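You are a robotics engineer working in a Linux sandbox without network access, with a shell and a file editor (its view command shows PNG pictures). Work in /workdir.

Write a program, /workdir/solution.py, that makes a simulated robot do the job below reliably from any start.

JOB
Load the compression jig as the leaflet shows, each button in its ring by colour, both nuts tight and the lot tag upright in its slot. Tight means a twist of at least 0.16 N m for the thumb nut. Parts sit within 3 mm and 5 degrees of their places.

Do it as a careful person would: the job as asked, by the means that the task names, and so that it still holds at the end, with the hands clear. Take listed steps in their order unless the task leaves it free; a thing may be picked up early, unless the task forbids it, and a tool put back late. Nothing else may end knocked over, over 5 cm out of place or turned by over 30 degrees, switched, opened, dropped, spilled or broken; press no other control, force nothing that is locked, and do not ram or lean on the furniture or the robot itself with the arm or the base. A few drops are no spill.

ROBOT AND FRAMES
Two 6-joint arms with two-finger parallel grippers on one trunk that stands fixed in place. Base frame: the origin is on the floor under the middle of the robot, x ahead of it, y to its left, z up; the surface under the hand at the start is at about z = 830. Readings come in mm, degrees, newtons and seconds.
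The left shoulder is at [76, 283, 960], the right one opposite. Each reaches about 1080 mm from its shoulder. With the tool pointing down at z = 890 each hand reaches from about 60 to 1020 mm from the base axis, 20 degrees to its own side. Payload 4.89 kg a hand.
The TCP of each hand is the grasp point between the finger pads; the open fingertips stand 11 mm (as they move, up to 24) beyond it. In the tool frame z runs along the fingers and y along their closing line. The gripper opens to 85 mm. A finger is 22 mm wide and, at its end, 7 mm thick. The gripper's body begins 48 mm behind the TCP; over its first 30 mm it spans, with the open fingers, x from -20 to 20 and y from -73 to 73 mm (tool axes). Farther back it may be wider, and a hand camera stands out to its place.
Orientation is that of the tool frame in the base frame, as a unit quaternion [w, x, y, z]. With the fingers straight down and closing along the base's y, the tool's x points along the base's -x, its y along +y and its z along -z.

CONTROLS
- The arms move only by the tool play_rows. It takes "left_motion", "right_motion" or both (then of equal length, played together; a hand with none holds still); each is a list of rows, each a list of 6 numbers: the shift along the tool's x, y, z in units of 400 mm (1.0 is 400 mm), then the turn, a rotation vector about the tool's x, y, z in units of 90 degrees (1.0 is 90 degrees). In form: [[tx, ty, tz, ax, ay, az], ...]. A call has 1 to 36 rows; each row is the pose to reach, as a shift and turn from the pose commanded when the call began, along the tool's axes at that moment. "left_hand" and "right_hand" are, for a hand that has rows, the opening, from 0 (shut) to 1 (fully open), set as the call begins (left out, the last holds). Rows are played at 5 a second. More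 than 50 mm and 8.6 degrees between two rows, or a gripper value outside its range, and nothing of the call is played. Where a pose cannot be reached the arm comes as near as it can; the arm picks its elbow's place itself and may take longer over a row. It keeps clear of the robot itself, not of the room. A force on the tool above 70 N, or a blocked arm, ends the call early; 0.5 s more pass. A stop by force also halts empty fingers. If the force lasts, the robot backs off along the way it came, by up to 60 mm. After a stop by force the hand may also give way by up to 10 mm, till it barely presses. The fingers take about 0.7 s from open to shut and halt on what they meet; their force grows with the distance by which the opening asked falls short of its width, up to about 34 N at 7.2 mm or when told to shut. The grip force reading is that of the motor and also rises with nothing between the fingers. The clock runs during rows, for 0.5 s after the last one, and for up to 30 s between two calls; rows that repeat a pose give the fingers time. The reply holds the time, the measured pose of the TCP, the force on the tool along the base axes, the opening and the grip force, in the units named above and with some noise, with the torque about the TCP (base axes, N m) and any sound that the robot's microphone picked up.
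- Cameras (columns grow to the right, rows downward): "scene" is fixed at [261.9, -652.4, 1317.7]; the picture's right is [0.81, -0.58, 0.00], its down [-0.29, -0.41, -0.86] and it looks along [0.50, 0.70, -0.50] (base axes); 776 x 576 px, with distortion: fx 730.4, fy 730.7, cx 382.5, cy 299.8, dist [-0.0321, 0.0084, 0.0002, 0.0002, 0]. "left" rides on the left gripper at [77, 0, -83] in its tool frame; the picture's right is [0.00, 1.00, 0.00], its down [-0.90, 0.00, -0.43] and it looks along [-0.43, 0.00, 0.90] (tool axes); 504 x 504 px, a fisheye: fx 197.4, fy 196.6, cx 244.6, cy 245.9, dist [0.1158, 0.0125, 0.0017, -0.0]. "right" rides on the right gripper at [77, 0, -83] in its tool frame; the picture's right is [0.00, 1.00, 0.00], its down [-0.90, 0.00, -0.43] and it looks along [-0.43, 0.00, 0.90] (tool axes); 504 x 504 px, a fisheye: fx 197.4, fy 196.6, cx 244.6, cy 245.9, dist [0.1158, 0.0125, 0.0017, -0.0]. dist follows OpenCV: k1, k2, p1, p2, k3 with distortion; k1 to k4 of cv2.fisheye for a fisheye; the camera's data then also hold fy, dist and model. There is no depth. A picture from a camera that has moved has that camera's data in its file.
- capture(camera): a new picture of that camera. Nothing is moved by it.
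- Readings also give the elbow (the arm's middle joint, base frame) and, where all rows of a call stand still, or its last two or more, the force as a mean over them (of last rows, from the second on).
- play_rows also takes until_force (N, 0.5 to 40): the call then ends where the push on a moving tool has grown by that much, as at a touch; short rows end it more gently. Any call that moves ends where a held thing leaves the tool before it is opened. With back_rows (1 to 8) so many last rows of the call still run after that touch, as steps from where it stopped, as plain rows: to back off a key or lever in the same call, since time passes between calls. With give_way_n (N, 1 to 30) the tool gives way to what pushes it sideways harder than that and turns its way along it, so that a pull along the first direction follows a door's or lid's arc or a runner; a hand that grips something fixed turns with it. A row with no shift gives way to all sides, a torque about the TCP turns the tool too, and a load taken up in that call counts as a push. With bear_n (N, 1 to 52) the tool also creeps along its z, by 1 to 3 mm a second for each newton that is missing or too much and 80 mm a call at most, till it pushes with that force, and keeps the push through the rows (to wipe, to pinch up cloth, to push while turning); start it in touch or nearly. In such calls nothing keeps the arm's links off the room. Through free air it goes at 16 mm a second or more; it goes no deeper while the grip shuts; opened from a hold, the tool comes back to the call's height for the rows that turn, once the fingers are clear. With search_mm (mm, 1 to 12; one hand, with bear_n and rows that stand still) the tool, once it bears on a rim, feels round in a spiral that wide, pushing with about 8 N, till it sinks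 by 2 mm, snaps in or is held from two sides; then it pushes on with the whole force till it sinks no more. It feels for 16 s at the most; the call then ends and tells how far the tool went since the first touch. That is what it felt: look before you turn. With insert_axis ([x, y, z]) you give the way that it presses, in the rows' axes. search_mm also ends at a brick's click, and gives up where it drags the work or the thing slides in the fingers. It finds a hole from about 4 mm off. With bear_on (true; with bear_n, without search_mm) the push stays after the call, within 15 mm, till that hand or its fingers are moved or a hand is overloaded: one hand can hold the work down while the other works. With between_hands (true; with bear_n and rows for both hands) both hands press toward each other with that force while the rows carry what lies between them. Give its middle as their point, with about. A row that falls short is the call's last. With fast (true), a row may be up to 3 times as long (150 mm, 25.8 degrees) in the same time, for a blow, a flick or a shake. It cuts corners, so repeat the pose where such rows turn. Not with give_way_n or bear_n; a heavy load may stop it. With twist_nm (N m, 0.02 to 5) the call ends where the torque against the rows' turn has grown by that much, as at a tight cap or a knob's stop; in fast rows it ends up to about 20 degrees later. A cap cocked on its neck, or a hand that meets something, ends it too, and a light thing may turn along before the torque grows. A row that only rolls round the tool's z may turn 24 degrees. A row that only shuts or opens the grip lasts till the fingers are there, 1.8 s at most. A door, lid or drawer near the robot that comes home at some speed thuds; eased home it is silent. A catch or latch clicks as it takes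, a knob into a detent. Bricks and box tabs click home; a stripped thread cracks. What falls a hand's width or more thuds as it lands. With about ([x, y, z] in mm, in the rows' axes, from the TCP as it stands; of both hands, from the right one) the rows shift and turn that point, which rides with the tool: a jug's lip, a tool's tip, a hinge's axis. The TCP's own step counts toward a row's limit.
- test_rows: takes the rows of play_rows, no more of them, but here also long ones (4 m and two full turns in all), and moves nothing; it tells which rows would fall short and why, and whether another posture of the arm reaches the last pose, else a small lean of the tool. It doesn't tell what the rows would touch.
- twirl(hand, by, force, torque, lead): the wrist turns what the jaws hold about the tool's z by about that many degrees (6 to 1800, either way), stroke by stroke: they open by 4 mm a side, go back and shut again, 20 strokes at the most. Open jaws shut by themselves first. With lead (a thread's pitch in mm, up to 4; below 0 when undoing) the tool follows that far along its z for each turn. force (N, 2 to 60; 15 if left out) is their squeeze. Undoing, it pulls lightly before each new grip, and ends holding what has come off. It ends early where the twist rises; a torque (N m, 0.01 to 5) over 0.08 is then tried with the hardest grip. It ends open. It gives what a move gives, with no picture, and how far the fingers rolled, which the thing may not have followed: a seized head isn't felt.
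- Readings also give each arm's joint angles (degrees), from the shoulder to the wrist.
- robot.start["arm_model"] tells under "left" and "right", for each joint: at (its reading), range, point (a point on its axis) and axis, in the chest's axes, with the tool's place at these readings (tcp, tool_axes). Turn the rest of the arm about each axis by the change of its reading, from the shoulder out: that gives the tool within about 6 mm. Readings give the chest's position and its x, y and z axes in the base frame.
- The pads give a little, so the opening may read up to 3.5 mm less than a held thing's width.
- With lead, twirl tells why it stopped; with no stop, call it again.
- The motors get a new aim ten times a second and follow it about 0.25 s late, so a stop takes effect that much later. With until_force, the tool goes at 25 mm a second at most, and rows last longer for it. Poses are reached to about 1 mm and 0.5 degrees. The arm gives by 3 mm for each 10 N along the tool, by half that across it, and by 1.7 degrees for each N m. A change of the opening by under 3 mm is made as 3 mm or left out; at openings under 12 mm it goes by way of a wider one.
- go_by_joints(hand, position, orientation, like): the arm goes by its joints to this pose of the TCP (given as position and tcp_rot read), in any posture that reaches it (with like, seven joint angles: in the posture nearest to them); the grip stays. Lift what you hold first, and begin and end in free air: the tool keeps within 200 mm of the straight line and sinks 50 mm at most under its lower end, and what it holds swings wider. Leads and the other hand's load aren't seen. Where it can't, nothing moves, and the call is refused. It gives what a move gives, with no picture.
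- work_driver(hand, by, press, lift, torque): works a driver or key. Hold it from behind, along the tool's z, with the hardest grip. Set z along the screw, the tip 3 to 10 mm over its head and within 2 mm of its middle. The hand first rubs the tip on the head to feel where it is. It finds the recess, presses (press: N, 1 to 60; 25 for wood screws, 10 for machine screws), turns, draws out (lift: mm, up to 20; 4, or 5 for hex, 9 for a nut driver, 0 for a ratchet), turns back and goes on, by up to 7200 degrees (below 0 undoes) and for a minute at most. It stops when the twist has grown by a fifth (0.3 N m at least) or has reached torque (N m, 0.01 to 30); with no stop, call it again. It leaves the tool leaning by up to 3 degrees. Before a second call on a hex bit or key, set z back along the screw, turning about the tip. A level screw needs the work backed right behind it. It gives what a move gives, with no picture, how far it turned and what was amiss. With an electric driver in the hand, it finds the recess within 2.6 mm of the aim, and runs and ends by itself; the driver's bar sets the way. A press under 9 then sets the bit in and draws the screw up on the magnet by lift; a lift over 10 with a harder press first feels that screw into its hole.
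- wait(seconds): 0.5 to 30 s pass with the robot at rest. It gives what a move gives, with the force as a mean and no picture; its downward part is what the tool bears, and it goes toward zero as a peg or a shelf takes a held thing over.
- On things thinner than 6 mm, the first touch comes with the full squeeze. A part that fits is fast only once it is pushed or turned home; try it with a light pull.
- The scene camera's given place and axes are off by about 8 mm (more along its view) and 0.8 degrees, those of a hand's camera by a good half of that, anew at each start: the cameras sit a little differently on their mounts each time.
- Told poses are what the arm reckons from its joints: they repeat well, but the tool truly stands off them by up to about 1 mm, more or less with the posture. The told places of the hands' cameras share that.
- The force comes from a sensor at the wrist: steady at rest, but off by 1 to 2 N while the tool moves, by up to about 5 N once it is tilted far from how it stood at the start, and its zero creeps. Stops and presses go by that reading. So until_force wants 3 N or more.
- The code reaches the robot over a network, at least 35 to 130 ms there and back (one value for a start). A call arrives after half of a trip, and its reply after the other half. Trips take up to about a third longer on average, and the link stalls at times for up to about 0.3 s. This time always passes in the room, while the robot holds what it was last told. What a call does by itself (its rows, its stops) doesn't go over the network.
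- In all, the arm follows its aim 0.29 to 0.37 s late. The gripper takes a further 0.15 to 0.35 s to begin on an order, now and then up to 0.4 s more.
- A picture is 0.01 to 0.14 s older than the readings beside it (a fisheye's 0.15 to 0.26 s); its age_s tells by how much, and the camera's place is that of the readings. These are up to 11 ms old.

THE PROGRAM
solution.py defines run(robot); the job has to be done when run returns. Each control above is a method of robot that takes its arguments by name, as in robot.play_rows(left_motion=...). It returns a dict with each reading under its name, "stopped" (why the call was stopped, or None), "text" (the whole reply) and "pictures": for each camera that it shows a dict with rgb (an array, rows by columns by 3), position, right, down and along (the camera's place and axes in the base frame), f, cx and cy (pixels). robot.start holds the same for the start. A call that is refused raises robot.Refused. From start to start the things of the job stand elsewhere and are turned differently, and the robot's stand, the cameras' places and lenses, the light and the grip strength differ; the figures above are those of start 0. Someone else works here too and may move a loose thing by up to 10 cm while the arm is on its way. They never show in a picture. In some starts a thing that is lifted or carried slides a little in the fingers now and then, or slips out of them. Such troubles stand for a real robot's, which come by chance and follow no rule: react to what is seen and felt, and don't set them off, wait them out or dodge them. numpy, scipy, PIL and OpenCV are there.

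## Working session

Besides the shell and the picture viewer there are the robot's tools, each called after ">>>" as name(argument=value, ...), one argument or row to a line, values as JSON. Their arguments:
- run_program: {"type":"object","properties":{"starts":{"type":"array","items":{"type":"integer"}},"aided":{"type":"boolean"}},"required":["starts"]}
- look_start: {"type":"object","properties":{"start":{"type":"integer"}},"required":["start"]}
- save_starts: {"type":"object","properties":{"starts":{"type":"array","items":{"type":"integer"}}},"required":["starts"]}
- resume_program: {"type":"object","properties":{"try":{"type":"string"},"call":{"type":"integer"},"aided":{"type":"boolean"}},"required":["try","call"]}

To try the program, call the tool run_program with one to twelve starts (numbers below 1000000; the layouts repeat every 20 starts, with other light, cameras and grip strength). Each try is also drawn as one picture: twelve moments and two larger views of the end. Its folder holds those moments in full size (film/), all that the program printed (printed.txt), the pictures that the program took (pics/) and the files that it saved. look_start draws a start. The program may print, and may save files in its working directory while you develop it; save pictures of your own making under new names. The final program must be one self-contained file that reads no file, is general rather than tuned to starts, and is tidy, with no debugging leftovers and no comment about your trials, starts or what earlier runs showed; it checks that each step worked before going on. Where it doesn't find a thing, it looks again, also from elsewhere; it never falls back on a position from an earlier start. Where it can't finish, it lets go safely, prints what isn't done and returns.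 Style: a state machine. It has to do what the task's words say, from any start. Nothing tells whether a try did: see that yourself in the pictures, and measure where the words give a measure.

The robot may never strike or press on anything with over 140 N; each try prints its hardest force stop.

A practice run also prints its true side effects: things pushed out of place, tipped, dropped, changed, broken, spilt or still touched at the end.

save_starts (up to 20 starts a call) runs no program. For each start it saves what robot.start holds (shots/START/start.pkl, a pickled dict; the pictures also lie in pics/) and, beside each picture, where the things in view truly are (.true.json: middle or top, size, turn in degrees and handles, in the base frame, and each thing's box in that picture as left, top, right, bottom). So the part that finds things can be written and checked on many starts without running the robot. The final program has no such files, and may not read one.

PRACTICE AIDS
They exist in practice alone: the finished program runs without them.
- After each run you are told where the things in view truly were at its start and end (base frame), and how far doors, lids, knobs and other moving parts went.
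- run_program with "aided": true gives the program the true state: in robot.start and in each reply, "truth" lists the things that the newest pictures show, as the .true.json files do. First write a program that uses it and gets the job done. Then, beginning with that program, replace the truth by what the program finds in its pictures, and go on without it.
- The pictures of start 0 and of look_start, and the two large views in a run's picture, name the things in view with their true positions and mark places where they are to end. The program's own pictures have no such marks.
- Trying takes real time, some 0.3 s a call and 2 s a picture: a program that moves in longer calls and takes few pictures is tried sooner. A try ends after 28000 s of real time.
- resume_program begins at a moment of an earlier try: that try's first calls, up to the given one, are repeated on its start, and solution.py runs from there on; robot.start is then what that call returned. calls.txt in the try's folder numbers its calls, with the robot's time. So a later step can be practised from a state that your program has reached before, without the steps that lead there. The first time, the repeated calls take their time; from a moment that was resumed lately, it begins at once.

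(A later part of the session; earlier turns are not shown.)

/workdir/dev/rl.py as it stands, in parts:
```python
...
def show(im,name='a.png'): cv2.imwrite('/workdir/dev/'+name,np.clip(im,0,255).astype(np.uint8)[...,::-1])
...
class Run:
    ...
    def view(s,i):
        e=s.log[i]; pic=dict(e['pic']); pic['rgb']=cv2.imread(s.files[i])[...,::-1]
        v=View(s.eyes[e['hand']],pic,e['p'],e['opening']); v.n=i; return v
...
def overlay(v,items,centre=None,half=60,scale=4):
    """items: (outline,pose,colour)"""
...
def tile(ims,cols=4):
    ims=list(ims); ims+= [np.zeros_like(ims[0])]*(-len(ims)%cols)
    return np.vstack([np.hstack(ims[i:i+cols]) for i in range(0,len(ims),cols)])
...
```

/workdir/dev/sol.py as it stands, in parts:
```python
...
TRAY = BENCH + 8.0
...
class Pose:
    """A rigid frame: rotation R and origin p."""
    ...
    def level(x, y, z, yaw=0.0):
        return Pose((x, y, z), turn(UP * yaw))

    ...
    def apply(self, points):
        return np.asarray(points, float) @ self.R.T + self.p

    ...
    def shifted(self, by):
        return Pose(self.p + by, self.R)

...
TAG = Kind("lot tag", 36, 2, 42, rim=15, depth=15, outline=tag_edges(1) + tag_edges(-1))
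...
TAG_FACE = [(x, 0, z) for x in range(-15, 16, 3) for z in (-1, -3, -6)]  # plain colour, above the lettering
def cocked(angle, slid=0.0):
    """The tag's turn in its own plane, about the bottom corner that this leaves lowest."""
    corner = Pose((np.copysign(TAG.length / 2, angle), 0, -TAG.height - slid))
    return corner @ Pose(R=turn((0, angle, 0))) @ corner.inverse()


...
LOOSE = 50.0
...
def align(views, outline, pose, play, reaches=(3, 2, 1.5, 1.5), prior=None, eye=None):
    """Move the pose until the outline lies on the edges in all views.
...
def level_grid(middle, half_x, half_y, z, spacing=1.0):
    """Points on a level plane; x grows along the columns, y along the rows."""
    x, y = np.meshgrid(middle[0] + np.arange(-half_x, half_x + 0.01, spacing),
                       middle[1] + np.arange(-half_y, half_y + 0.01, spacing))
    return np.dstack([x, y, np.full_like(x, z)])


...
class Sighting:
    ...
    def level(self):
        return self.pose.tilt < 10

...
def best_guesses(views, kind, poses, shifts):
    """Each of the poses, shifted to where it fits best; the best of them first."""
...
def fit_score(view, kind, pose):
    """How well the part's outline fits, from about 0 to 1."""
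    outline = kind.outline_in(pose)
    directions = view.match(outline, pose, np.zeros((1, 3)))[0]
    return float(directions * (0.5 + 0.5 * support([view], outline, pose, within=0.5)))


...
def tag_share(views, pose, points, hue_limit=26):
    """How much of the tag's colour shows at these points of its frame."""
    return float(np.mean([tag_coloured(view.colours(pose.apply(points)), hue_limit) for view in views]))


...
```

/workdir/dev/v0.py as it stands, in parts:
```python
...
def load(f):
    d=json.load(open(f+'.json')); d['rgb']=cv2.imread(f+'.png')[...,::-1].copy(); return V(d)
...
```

```bash
cd /workdir; sed -n 684,800p runs/072_start206/trace.txt | cut -c1-200; echo ......; sed -n 846,905p runs/072_start210/trace.txt | cut -c1-200; echo .....; sed -n 785,840p runs/072_start207/trace.txt | cut -c1-200
```

```text
== DROP [platen at +0 mm, 33 mm over the base] 0.53
   534 play_ r [809.3  -4.4 931. ] w 50.0 F [ 0.3  0.2 -5.6]   
   535 play_ r [792.8  50.3 930. ] w 55.2 F [ 0.3 -0.5 -1. ]   
   536 play_ r [792.9  50.3 930. ] w 0.0 F [ 0.2 -0.5 -0.8]   
== RECOVER [platen at +0 mm, 33 mm over the base] view 170 cpu 189
   537 play_ r [792.9  50.3 930. ] w 0.0 F [ 0.2 -0.1 -0.7]   
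   538 play_ r [792.9  50.3 930. ] w 61.6 F [ 0.1 -0.2 -0.8]   
   539 play_ r [792.7  50.1 965.7] w 61.6 F [-0.1  0.3 -0.9]   
== CHECK [platen at +0 mm, 33 mm over the base] view 170 cpu 189
   540 play_ r [779.1  98.6 966.2] w 85.2 F [ 0.  -0.4 -0.8]   
   542 play_ r [778.9  98.7 966. ] w 85.2 F [ 0.3  0.1 -0.2]   
    jig True 0.88 [780.6  99.9] -90.26 truth []
    locate_seated -> platen  [776.9 100.9 882.8] tilt 2 yaw -89.8 s 0.25
== NEXT [platen at +0 mm, 33 mm over the base] view 172 cpu 189
== FIND [platen at +0 mm, 33 mm over the base] view 172 cpu 189
   544 play_ r [ 428.8 -398.5 1081.6] w 85.2 F [ 0.6  0.5 -1. ]   
   545 play_ l [777.7 101.4 964. ] w 85.2 F [-0.2 -0.5  0.1]   
   547 play_ l [777.  101.2 966.4] w 85.2 F [-0.1 -0.8  0.3]   
  part None
== FIND [platen at +0 mm, 33 mm over the base] view 174 cpu 189
  part None
== SEARCH [platen at +0 mm, 33 mm over the base] view 174 cpu 189
   549 play_ l [ 716.9   90.5 1010. ] w 85.2 F [-0.5 -0.8  0.6]   
   551 play_ l [ 816.4   90.7 1010.1] w 85.2 F [-0.3 -0.9  0.2]   
   553 play_ l [ 817.1  101.  1009.9] w 85.2 F [-0.1 -0.8  0. ]   
   555 play_ l [ 817.   111.1 1010.2] w 85.2 F [-0.1 -0.8  0.2]   
   557 play_ l [ 717.3  111.2 1009.5] w 85.2 F [ 0.3 -0.7 -0.1]   
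  jig [780.6  99.9 848. ] -90.26
  stock spacer  [733.9 148.7 853. ] tilt 23 yaw -0.1 s 0.21
  stock thumb nut  [ 665.4 -341.9  840.5] tilt 0 yaw -2.0 s 0.72
  stock lot tag  [ 862.1 -247.1  872.9] tilt 0 yaw 5.3 s 0.60
  stock thumb nut  [ 699.2 -271.1  843.1] tilt 47 yaw 0.2 s 0.39
  stock spacer  [839.7 -54.7 844. ] tilt 43 yaw -7.4 s 0.22
  stock platen  [811.3  -2.1 842.5] tilt 0 yaw -177.2 s 0.51
== NEXT [platen at +0 mm, 33 mm over the base] view 179 cpu 218
== FIND [platen at +0 mm, 33 mm over the base] view 179 cpu 218
   559 play_ l [ 429.1  399.  1080.6] w 85.2 F [-0.2 -0.7  0.3]   
   560 play_ r [810.2  -1.9 966.4] w 85.2 F [-0.3 -0.3 -0.5]   
   562 play_ r [811.5  -2.  966.5] w 85.2 F [ 0.2  0.4 -0.6]   
  part platen  [811.3  -1.7 846.9] tilt 25 yaw -175.1 s 0.87
== PICK [platen at +0 mm, 33 mm over the base] view 181 cpu 218
   564 play_ r [811.4  -1.8 966.3] w 64.4 F [-0.1  0.3 -0.7]   
   565 play_ r [811.9  -1.5 886.4] w 64.4 F [0.2 0.3 0.6] {'until_force': 4.0}  TOUCH
!! SETBACK something is in the way of the fingers
== RECOVER [platen at +0 mm, 33 mm over the base] view 181 cpu 218
   566 play_ r [811.8  -1.7 965.4] w 64.4 F [ 0.3  0.3 -1.4]   
== FIND [platen at +0 mm, 33 mm over the base] view 181 cpu 218
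   567 play_ r [811.8  -1.5 966.1] w 85.2 F [ 0.3  0.3 -0.9]   
   569 play_ r [811.   -1.9 966.3] w 85.2 F [ 0.5  0.2 -1. ]   
   571 play_ r [811.   -1.9 965.8] w 85.2 F [ 0.1  0.6 -0.9]   
   573 play_ r [811.4  -1.2 966.1] w 85.2 F [ 0.2  0.5 -0.6]   
  part platen  [811.2  -1.6 847. ] tilt 26 yaw -175.1 s 0.88
== PICK [platen at +0 mm, 33 mm over the base] view 185 cpu 218
   575 play_ r [808.7  -2.3 965.8] w 64.4 F [-0.5  0.2 -0.6]   
   576 play_ r [807.9  -2.2 887.4] w 64.4 F [-0.3  0.2  0.5] {'until_force': 4.0}  TOUCH
!! SETBACK something is in the way of the fingers
== RECOVER [platen at +0 mm, 33 mm over the base] view 185 cpu 218
   577 play_ r [808.5  -1.6 965.4] w 64.4 F [ 0.   0.1 -0.7]   
== FIND [platen at +0 mm, 33 mm over the base] view 185 cpu 218
   578 play_ r [811.3  -2.1 966.4] w 85.2 F [ 0.4  0.  -0.8]   
   580 play_ r [810.6  -1.2 965.9] w 85.2 F [ 0.  -0.1 -0.6]   
   582 play_ r [811.8  -1.1 965.9] w 85.2 F [ 0.1  0.  -0.7]   
   584 play_ r [811.2  -1.7 966.1] w 85.2 F [ 0.5  0.3 -0.6]   
  part platen  [811.2  -1.6 846.9] tilt 26 yaw -175.1 s 0.88
== DRAG [platen at +0 mm, 33 mm over the base] view 189 cpu 218
   586 play_ r [810.8  -2.2 966.4] w 0.0 F [ 0.4  0.3 -0.6]   
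   587 play_ r [811.1  -1.8 877.5] w 0.0 F [0.5 0.1 0.2] {'until_force': 4.0}  TOUCH
   588 play_ r [810.9 -31.8 861.8] w 0.0 F [0.3 0.8 0.1] {'bear_n': 4}  
   589 play_ r [810.4 -31.  965.5] w 0.0 F [ 0.3  0.3 -1.4]   
== FIND [platen at +0 mm, 33 mm over the base] view 189 cpu 218
   590 play_ r [811.  -31.7 966.2] w 84.8 F [ 0.1  0.7 -0.6]   
   592 play_ r [811.1 -31.6 966.1] w 84.8 F [ 0.3  0.4 -0.7]   
   594 play_ r [811.5 -31.8 965.9] w 84.8 F [ 0.3  0.2 -0.7]   
   596 play_ r [811.4 -31.7 966. ] w 84.8 F [ 0.4  0.1 -0.7]   
  part None
== FIND [platen at +0 mm, 33 mm over the base] view 193 cpu 218
  part None
== SEARCH [platen at +0 mm, 33 mm over the base] view 193 cpu 218
   598 play_ r [ 751.   -41.9 1010. ] w 84.8 F [ 0.7  0.3 -0.9]   
   600 play_ r [ 848.7  -42.3 1010.2] w 84.8 F [-0.1  0.2 -0.5]   
   602 play_ r [ 849.7  -33.1 1010.4] w 84.8 F [ 0.2  0.1 -0.6]   
   604 play_ r [ 847.1  -23.4 1009.9] w 84.8 F [ 0.1  0.1 -0.3]   
   606 play_ r [ 751.3  -21.3 1010.1] w 84.8 F [ 0.5  0.  -0.5]   
  jig [780.6  99.9 848. ] -90.26
  stock spacer  [733.9 148.7 853. ] tilt 23 yaw -0.1 s 0.21
  stock thumb nut  [ 665.4 -341.9  840.5] tilt 0 yaw -2.0 s 0.72
  stock thumb nut  [ 699.2 -271.1  843.1] tilt 47 yaw 0.2 s 0.39
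  stock spacer  [839.7 -54.7 844. ] tilt 43 yaw -7.4 s 0.22
  stock platen  [812.1  -2.6 843. ] tilt 0 yaw 5.3 s 0.63
  stock lot tag  [ 861.2 -246.1  872.4] tilt 0 yaw 4.9 s 0.71
== NEXT [platen at +0 mm, 33 mm over the base] view 198 cpu 232
== FIND [platen at +0 mm, 33 mm over the base] view 198 cpu 232
   608 play_ r [811.8  -2.8 965.4] w 84.8 F [ 0.6  0.  -0.6]   
   610 play_ r [812.   -2.3 966.5] w 84.8 F [ 0.3 -0.3 -0.5]   
  part None
== FIND [platen at +0 mm, 33 mm over the base] view 200 cpu 232
  part None
== SEARCH [platen at +0 mm, 33 mm over the base] view 200 cpu 232
   612 play_ r [ 751.6  -13.1 1010.1] w 84.8 F [ 0.5  0.6 -0.7]   
   614 play_ r [ 847.6  -15.1 1009.5] w 84.8 F [ 0.4 -0.4 -0.7]   
   616 play_ r [ 847.7   -5.2 1010.2] w 84.8 F [ 0.1 -0.3 -0.4]   
   618 play_ r [ 846.7    4.3 1009.9] w 84.8 F [ 0.1 -0.2 -0.4]   
   620 play_ r [ 751.6    7.5 1010.3] w 84.8 F [ 0.8  0.3 -0.8]   
  jig [780.6  99.9 848. ] -90.26
  stock spacer  [733.9 148.7 853. ] tilt 23 yaw -0.1 s 0.21
  stock thumb nut  [ 665.4 -341.9  840.5] tilt 0 yaw -2.0 s 0.72
  stock thumb nut  [ 699.2 -271.1  843.1] tilt 47 yaw 0.2 s 0.39
  stock spacer  [839.7 -54.7 844. ] tilt 43 yaw -7.4 s 0.22
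  stock lot tag  [ 861.2 -246.1  872.4] tilt 0 yaw 4.9 s 0.71
  stock platen  [811.3  -4.  848.3] tilt 1 yaw 5.2 s 0.58
  stock spacer  [781.2 172.5 858.1] tilt 32 yaw 1.0 s 0.24
== NEXT [platen at +0 mm, 33 mm over the base] view 205 cpu 255
== FIND [platen at +0 mm, 33 mm over the base] view 205 cpu 255
   622 play_ r [811.5  -3.2 965.5] w 84.8 F [ 0.4 -0.4 -0.5]   
   624 play_ r [811.5  -3.9 966.2] w 84.8 F [ 0.2  0.  -0.9]   
  part platen  [811.4  -2.  846.7] tilt 28 yaw 5.2 s 0.88
== PICK [platen at +0 mm, 33 mm over the base] view 207 cpu 255
......
== DROP [lot tag at -62 mm, 0 mm over the base] 0.53
   638 play_ r [769.7 -33.1 967.8] w 2.4 F [-1.4 -0.7  0.4]   
   639 play_ r [752.3  56.2 968.7] w 8.1 F [-1.9 -0.4  0. ]   
   640 play_ r [752.5  55.9 968.8] w 0.0 F [-1.8 -0.8  0.2]   
== RECOVER [lot tag at -62 mm, 0 mm over the base] view 184 cpu 180
   641 play_ r [752.5  55.9 968.8] w 0.0 F [-1.6 -0.7  0. ]   
   642 play_ r [752.6  55.9 968.8] w 12.9 F [-1.7 -0.8  0.1]   
== CHECK [lot tag at -62 mm, 0 mm over the base] view 184 cpu 180
   643 play_ r [732.3 160.6 965.5] w 85.2 F [-0.9 -0.6  0.4]   
   645 play_ r [733.  160.  966.8] w 84.9 F [-1.  -0.6  0.6]   
   647 play_ r [733.  160.9 966. ] w 85.2 F [-1.4 -0.4  0.6]   
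    jig True 0.89 [779.6  99.8] -90.18 truth []
    locate_seated -> lot tag  [733.4 149.9 882.4] tilt 11 yaw -90.2 s 0.29
== SEARCH [lot tag at -62 mm, 0 mm over the base] view 187 cpu 180
   649 play_ r [ 427.9 -399.2 1078.4] w 84.9 F [-1.4 -0.4  0.8]   
   650 play_ l [ 673.7  152.1 1009.7] w 84.9 F [-0.7 -0.5  0.8]   
   652 play_ l [ 773.7  151.9 1010.1] w 84.9 F [-0.8 -0.9  0.6]   
   654 play_ l [ 773.6  161.5 1009.9] w 84.9 F [0.  0.  1.1]   
   656 play_ l [ 774.3  172.  1010.2] w 84.9 F [ 0.1 -0.8 -0.5]   
   658 play_ l [ 673.3  172.5 1009.9] w 84.9 F [-0.5  0.   0.8]   
  jig [779.6  99.8 848. ] -90.18
  stock spacer  [732.1 147.3 853.8] tilt 27 yaw 3.3 s 0.24
  stock lot tag  [765.8  -1.3 842. ] tilt 27 yaw 88.3 s 0.31
== NEXT [lot tag at -62 mm, 0 mm over the base] view 192 cpu 206
== FIND [lot tag at -62 mm, 0 mm over the base] view 192 cpu 206
   660 play_ l [ 431.5  401.8 1079.4] w 84.9 F [-0.2 -1.   0.1]   
   661 play_ r [763.8   0.5 965.8] w 84.9 F [-1.4 -1.3  0.4]   
   663 play_ r [766.   -1.4 966. ] w 84.9 F [-1.1 -1.   0.4]   
   665 play_ r [766.   -1.4 966. ] w 85.2 F [-1.4 -1.3  0.4]   
   667 play_ r [765.6  -1.6 966.2] w 84.9 F [-1.5 -1.1  0.3]   
    identify_tag -> lot tag  [765.6  -0.1 842.5] tilt 32 yaw 87.7 s 0.37
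== DRAG [lot tag at -62 mm, 0 mm over the base] view 196 cpu 208
   669 play_ r [765.5   0.1 966.2] w 0.0 F [-1.3 -1.1  0.8]   
   670 play_ r [765.5  -0.2 886.2] w 0.0 F [-2.3 -1.7  2.2] {'until_force': 4.0}  TOUCH
   671 play_ r [765.6 -30.1 870.3] w 0.0 F [-1.3 -1.   0.9] {'bear_n': 4}  
   672 play_ r [765.8 -29.8 966.2] w 0.0 F [-1.3 -0.9 -0.2]   
== FIND [lot tag at -62 mm, 0 mm over the base] view 196 cpu 208
   673 play_ r [766.2 -30.2 965.3] w 85.2 F [-0.9 -1.   0.5]   
   675 play_ r [765.6 -30.4 966.3] w 85.2 F [-1.  -1.  -0.1]   
   677 play_ r [765.4 -29.9 965.8] w 85.2 F [-1.1 -1.1  0.1]   
   679 play_ r [765.4 -30.6 966.1] w 85.2 F [-1.2 -1.3  0.3]   
    identify_tag -> None
== FIND [lot tag at -62 mm, 0 mm over the base] view 200 cpu 210
== SEARCH [lot tag at -62 mm, 0 mm over the base] view 200 cpu 210
   681 play_ r [ 705.3  -39.8 1009.3] w 85.2 F [-1.2 -1.2  0.3]   
   683 play_ r [ 806.   -40.3 1010.3] w 85.2 F [-1.4 -1.2  0.2]   
   685 play_ r [ 805.2  -30.5 1010. ] w 85.2 F [-1.1 -1.   0.6]   
   687 play_ r [ 806.  -20. 1010.] w 85.2 F [-1.3 -1.1  0.5]   
   689 play_ r [ 705.4  -19.7 1010.3] w 85.2 F [-1.  -1.   0.5]   
  jig [779.6  99.8 848. ] -90.18
  stock spacer  [732.1 147.3 853.8] tilt 27 yaw 3.3 s 0.24
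  stock lot tag  [765.5  -0.9 843.6] tilt 29 yaw 88.1 s 0.43
== NEXT [lot tag at -62 mm, 0 mm over the base] view 205 cpu 226
== FIND [lot tag at -62 mm, 0 mm over the base] view 205 cpu 226
   691 play_ r [765.2  -0.8 965.8] w 85.2 F [-1.2 -1.2  0.2]   
   693 play_ r [765.9  -1.  966.2] w 85.2 F [-1.2 -1.   0.3]   
   695 play_ r [766.1  -1.  966.3] w 85.2 F [-1.3 -1.2  0.3]   
   697 play_ r [764.5  -0.7 965.9] w 85.2 F [-1.3 -1.6  0.2]   
    identify_tag -> lot tag  [765.3  -0.8 843.7] tilt 28 yaw 87.7 s 0.37
== DRAG [lot tag at -62 mm, 0 mm over the base] view 209 cpu 228
.....
   604 play_ l [ 429.5  398.8 1081.9] w 85.2 F [ 0.6  0.2 -0.3]   
   605 play_ r [ 876.9 -290.6  966. ] w 85.2 F [-0.1 -0.9  0.1]   
   607 play_ r [ 877.2 -291.4  966. ] w 85.2 F [ 0.1 -0.9  0.5]   
    identify_tag -> lot tag  [ 877.4 -289.4  872.5] tilt 0 yaw -0.4 s 0.72
== PICK [lot tag at -62 mm, 0 mm over the base] view 180 cpu 189
   609 play_ r [ 877.1 -289.6  965.9] w 16.0 F [ 0.4 -0.8  0. ]   
   610 play_ r [ 877.2 -289.8  888.9] w 16.0 F [ 0.5 -0.9  0.4] {'until_force': 4.0}  
   611 play_ r [ 877.1 -289.7  888.9] w 2.3 F [ 0.3 -1.2  0.7]   
   612 play_ r [ 877.6 -289.7  967.6] w 2.3 F [ 0.4 -0.9 -0.3]   
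  held [-0.2  0.   8.9] tilt 0.3
== DROP [lot tag at -62 mm, 0 mm over the base] 0.00
   613 play_ r [ 877.6 -289.6  937.7] w 2.3 F [ 0.7 -1.  -0.2]   
   614 play_ r [ 877.6 -289.7  937.8] w 6.0 F [ 0.5 -0.9 -0.3]   
   615 play_ r [ 877.6 -289.7  937.8] w 0.0 F [ 0.4 -0.9 -0.2]   
== RECOVER [lot tag at -62 mm, 0 mm over the base] view 180 cpu 189
   616 play_ r [ 877.6 -289.7  937.7] w 0.0 F [ 0.8 -0.9 -0.1]   
   617 play_ r [ 877.6 -289.7  937.7] w 12.7 F [ 0.8 -1.  -0.4]   
   618 play_ r [ 877.5 -289.8  966.1] w 12.7 F [ 0.5 -0.9 -0.5]   
== SEARCH [lot tag at -62 mm, 0 mm over the base] view 180 cpu 189
   619 play_ r [ 817.9 -300.  1010.3] w 85.2 F [ 1.2 -0.6  0.3]   
   621 play_ r [ 917.4 -300.4 1009.4] w 85.2 F [ 0.4 -0.5 -0.6]   
   623 play_ r [ 916.2 -289.6 1010.1] w 85.2 F [ 0.5 -0.9 -0.1]   
   625 play_ r [ 916.8 -279.7 1010. ] w 85.2 F [ 0.9 -0.9  0.2]   
   627 play_ r [ 817.6 -280.  1010.4] w 85.2 F [ 0.9 -0.7  0.2]   
  jig [779.9  50.  848. ] -89.94
  stock button white [802.9 -92.8 857.3] tilt 0 yaw 2.1 s 0.37
  stock button  [642.4  55.  836.2] tilt 0 yaw 90.0 s 1.00
  stock button yellow [777.5  40.  887.1] tilt 0 yaw 0.2 s 0.51
  stock button yellow [465.5 -30.  842.5] tilt 43 yaw -0.0 s 0.40
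  stock button white [778.7   5.2 875.7] tilt 13 yaw -1.8 s 0.40
  stock lot tag  [ 876.1 -290.1  872.4] tilt 0 yaw -13.0 s 0.37
== NEXT [lot tag at -62 mm, 0 mm over the base] view 185 cpu 197
== FIND [lot tag at -62 mm, 0 mm over the base] view 185 cpu 197
   629 play_ r [ 876.  -289.8  966. ] w 85.2 F [ 0.4 -0.8 -0.5]   
   631 play_ r [ 876.1 -290.2  966.1] w 85.2 F [ 0.3 -0.9  0.2]   
   633 play_ r [ 876.1 -290.2  966.3] w 85.2 F [ 0.6 -1.3 -0.6]   
   635 play_ r [ 876.1 -290.2  965.6] w 85.2 F [ 0.5 -0.7  0.1]   
    identify_tag -> None
== FIND [lot tag at -62 mm, 0 mm over the base] view 189 cpu 199
== SEARCH [lot tag at -62 mm, 0 mm over the base] view 189 cpu 199
   637 play_ r [ 816.4 -301.  1010. ] w 85.2 F [ 0.6 -1.  -0.5]   
   639 play_ r [ 916.2 -299.6 1009.4] w 85.2 F [ 0.2 -1.2 -0.2]   
   641 play_ r [ 914.9 -291.  1010.2] w 85.2 F [ 1.  -1.1 -0.1]   
   643 play_ r [ 915.4 -279.6 1010.3] w 85.2 F [ 0.  -1.   0.1]   
   645 play_ r [ 816.  -280.6 1010.3] w 85.2 F [ 0.4 -0.9  0.3]   
  jig [779.9  50.  848. ] -89.94
  stock button white [802.9 -92.8 857.3] tilt 0 yaw 2.1 s 0.37
  stock button  [642.4  55.  836.2] tilt 0 yaw 90.0 s 1.00
  stock button yellow [777.5  40.  887.1] tilt 0 yaw 0.2 s 0.51
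  stock button yellow [465.5 -30.  842.5] tilt 43 yaw -0.0 s 0.40
  stock button white [778.7   5.2 875.7] tilt 13 yaw -1.8 s 0.40
  stock lot tag  [ 875.8 -290.3  872.3] tilt 0 yaw -13.0 s 0.36
  stock lot tag  [ 894.2 -293.4  872.7] tilt 0 yaw -3.6 s 0.32
== NEXT [lot tag at -62 mm, 0 mm over the base] view 194 cpu 210
== FIND [lot tag at -62 mm, 0 mm over the base] view 194 cpu 210
   647 play_ r [ 875.9 -289.6  965.7] w 85.2 F [ 0.  -0.4 -0.1]   
```

```bash
cd /workdir; python - <<'E'
import cv2,glob,os,numpy as np
def pic(run,call):
    fs=[f for f in glob.glob(f'runs/{run}/pics/*.png') if int(os.path.basename(f).split('_')[0])==call]
    return fs
import pickle
for run,views in (('072_start206',(179,181,183)),('072_start210',(192,193,195)),('072_start207',(185,186,188))):
    D=pickle.load(open(f'runs/{run}/log.pkl','rb'))['log']
    files=sorted([f for f in glob.glob(f'runs/{run}/pics/*.png') if not os.path.basename(f).startswith('000_')],key=lambda f:int(os.path.basename(f).split('_')[0])); files=files[len(files)-len(D):]
    row=np.hstack([cv2.resize(cv2.imread(files[v])[90:410,90:410],None,fx=1.6,fy=1.6) for v in views])
    rows=row if run=='072_start206' else np.vstack([rows,row])
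cv2.imwrite('dev/a.png',rows)
E
```

```text
(no output)
```

View /workdir/dev/a.png

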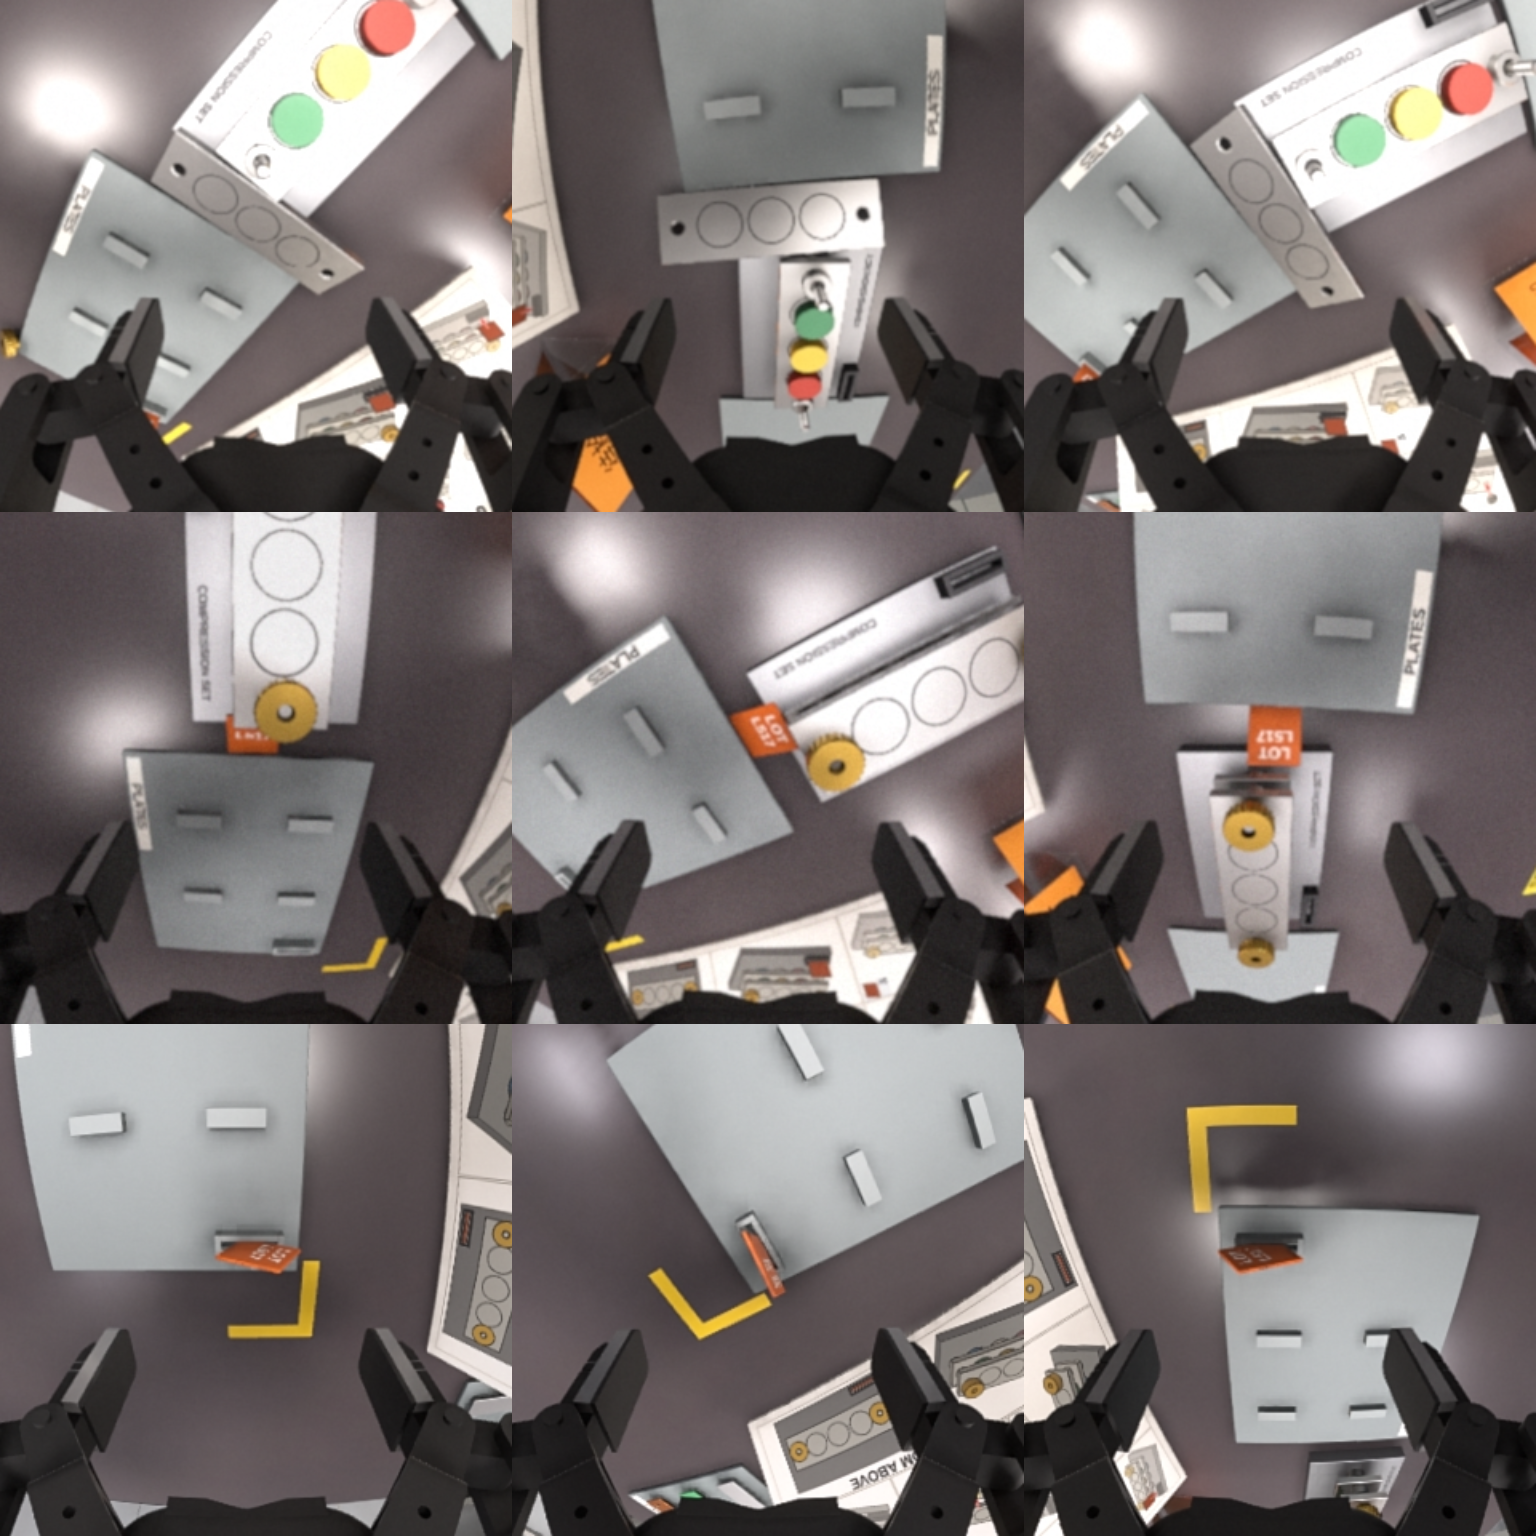

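```bash
cd /workdir; cat dev/y3.py; cat dev/rl.py; cat dev/ed.py; sed -n 1,252p dev/src/c_vision.py | grep -n "def \|class " 
```

```text
"""tag identification in all search / find groups of the tag's step"""
from rl import *
import multiprocessing as mp
cv2.setNumThreads(1)
def one(d):
    r=Run(d); S=leaflet(); out=[]; G=[]
    for i,e in enumerate(r.log):
        if e['state']!='find' or e['step']!=14: continue
        if G and G[-1][-1]==i-1 and gap(r.log[i-1]['p'],e['p'])<5: G[-1].append(i)
        else: G.append([i])
    if not r.jig: return out
    b=Bench(); b.jig=r.jig; b.tumbled=True; b.done=S[:14]
    for g in G[:5]:
        T=[t for i in g for t in r.log[i]['truth'] or [] if 'tag' in t['name'] and gap(t['centre'],r.log[i]['p'])<40]
        V=[r.view(i) for i in g]; P=r.log[g[0]]['p']; t=time.process_time()
        a=locate(V,TAG,b.rests(TAG,P),15); f=locate(V,FALLEN_TAG,b.rests(FALLEN_TAG,P),15); t=time.process_time()-t
        out.append('%s v%d n%d %.0fs truth %s | up %.2f fallen %.2f t%.0f | %s'%(d[-7:],g[0],len(g),t,T and (T[0]['centre'],T[0]['tilt'],T[0]['yaw']),a.score,f.score,f.pose.tilt,F(identify_tag(V,P,b))))
    return out
if __name__=='__main__':
    ds=[d for a in sys.argv[1:] for d in sorted(glob.glob('/workdir/runs/%s*'%a))]
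    with mp.Pool(2) as P:
        for o in P.imap(one,ds): print('\n'.join(o))
"""offline loader for runs made with hook.py"""
import pickle, glob, os, json, time, sys
from sol import *
np.set_printoptions(precision=2,suppress=True,linewidth=200)
def show(im,name='a.png'): cv2.imwrite('/workdir/dev/'+name,np.clip(im,0,255).astype(np.uint8)[...,::-1])
def rundir(r):
    return r if os.path.isdir(r) else sorted(glob.glob('/workdir/runs/%s*'%r))[-1]
class Run:
    def __init__(s,r):
        s.dir=rundir(r); s.D=pickle.load(open(s.dir+'/log.pkl','rb')); s.log=s.D['log']
        s.files=sorted([f for f in glob.glob(s.dir+'/pics/*.png') if not os.path.basename(f).startswith('000_')],key=lambda f:int(os.path.basename(f).split('_')[0]))
        s.files=s.files[len(s.files)-len(s.log):]
        s.eyes={}
        for h,(t,m) in s.D['eyes'].items():
            e=Eye.__new__(Eye); e.told_mount=Pose(*t); e.mount=Pose(*m); e.calibrated=True; s.eyes[h]=e
        s.jig=s.D['jig'] and Pose(*s.D['jig'])
        s.start=int(s.dir.split('start')[-1])
    def view(s,i):
        e=s.log[i]; pic=dict(e['pic']); pic['rgb']=cv2.imread(s.files[i])[...,::-1]
        v=View(s.eyes[e['hand']],pic,e['p'],e['opening']); v.n=i; return v
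    def truth0(s):
        return json.load(open('/workdir/shots/%d/pics/000_scene.true.json'%(s.start%20)))['things']
def overlay(v,items,centre=None,half=60,scale=4):
    """items: (outline,pose,colour)"""
    c=v.project(np.array(centre)) if centre is not None else np.array([252,252])
    x0,y0=int(c[0]-half),int(c[1]-half)
    M=np.array([[scale,0,-x0*scale+scale/2-.5],[0,scale,-y0*scale+scale/2-.5]],float)
    im=cv2.warpAffine(v.image,M,(int(2*half*scale),int(2*half*scale)),flags=cv2.INTER_CUBIC).clip(0,255).astype(np.uint8).copy()
    for o,p,col in items:
        _,px,_=v.draw(o,p)
        for q in px: cv2.circle(im,tuple(np.round(M@np.r_[q,1]).astype(int).tolist()),1,col,-1)
    cv2.putText(im,str(getattr(v,'n','')),(3,14),0,0.5,(255,0,255),1)
    return im
def tile(ims,cols=4):
    ims=list(ims); ims+= [np.zeros_like(ims[0])]*(-len(ims)%cols)
    return np.vstack([np.hstack(ims[i:i+cols]) for i in range(0,len(ims),cols)])
def F(s): return 'None' if s is None else '%s %s %s tilt %.0f yaw %.1f s %.2f'%(s.kind.name,s.colour or '',s.middle.round(1),s.pose.tilt,s.pose.yaw,s.score)
class Ed:
    def __init__(s,p): s.p='/workdir/dev/src/'+p; s.s=open(s.p).read()
    def __enter__(s): return s
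    def __exit__(s,t,*a):
        if t is None: open(s.p,'w').write(s.s)
    def between(s,a,b,new):
        i=s.s.index(a); j=s.s.index(b,i); s.s=s.s[:i]+new+s.s[j:]
    def sub(s,a,b):
        assert s.s.count(a)==1,(s.s.count(a),a); s.s=s.s.replace(a,b)
3:def finger_reach(opening):
9:def told_camera(picture):
14:def sample(image, pixels, mode=cv2.INTER_LINEAR):
19:def edge_field(image, softness):
30:class Eye:
33:    def __init__(self, tool, picture):
39:class View:
42:    def __init__(self, eye, picture, position, opening):
53:    def balance(self):
60:    def edges(self):
64:    def roughness(self):
70:    def darkest(self):
75:    def camera(self):
78:    def project(self, points):
85:    def cover(self, pose, kind):
89:    def shows(self, points):
107:    def colours(self, points):
113:    def plan(self, grid):
117:    def draw(self, outline, pose):
127:    def match(self, outline, pose, shifts):
143:    def trace(self, outline, pose, reach):
169:class Marks:
177:    def misses(self, points):
186:def align(views, outline, pose, play, reaches=(3, 2, 1.5, 1.5), prior=None, eye=None):
221:def support(views, outline, pose, within=0.8):
232:def level_grid(middle, half_x, half_y, z, spacing=1.0):
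239:def peaks(response, least, apart):
246:def annulus(radius, blur):
```

```bash
cd /workdir/dev; cat > z1.py <<'E'
from rl import *
r=Run('072_start207')
V=[r.view(i) for i in range(185,189)]; P=r.log[185]['p']
print([t for t in r.log[186]['truth'] if 'tag' in t['name']])
t=time.process_time()
poses=[]
for yaw in range(0,360,6):
    for a in (20,35,50,65):
        p=Pose.level(0,0,TRAY+TAG.height,yaw)@cocked(a)
        m=p.apply((0,0,-7.5)); poses.append(p.shifted(np.r_[P[:2]-m[:2],0]))
g=best_guesses(V,TAG,poses,level_grid((0,0),15,15,0).reshape(-1,3))
print(time.process_time()-t)
ims=[]
for guess in g[:4]:
    pose=align(V,TAG.outline,guess,(LOOSE,LOOSE,1.2,8,8,10),(2,1.5,1.5))
    sc=[fit_score(v,TAG,pose) for v in V]
    print(guess.p,guess.tilt,guess.yaw,'->',pose.apply((0,0,-21)),pose.tilt,pose.yaw,np.array(sc),tag_share(V,pose,TAG_FACE))
    ims+=[overlay(v,[(TAG.outline,pose,(0,255,0))],pose.p,40,4) for v in V]
show(tile(ims))
E
python z1.py
```

```text
[{'name': 'lot tag', 'centre': [884.0, -290.0, 864.0], 'size': [36.0, 2.0, 42.0], 'yaw': -1.0, 'tilt': 62, 'foot_top_z': [838.0, 889.0]}]
0.592653944
[ 872.25 -289.8   878.79] 50.00000000000001 180.0 -> [ 888.75 -291.07  862.49] 37.74405305976596 178.64157623257083 [0.4  0.84 0.32 0.48] 1.0
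[ 875.7  -289.8   882.73] 34.999999999999986 180.0 -> [ 887.21 -291.42  861.85] 28.440407386568637 177.46272578640216 [0.56 0.84 0.33 0.52] 1.0
[ 874.29 -290.2   878.79] 50.000000000000014 174.0 -> [ 890.6  -293.47  863.78] 45.055062633179446 172.57053520261329 [0.42 0.46 0.27 0.47] 1.0
[ 877.43 -289.8   883.62] 20.00000000000001 180.0 -> [ 887.13 -291.5   861.89] 28.071554417744213 177.30760953607177 [0.56 0.84 0.33 0.51] 1.0
```

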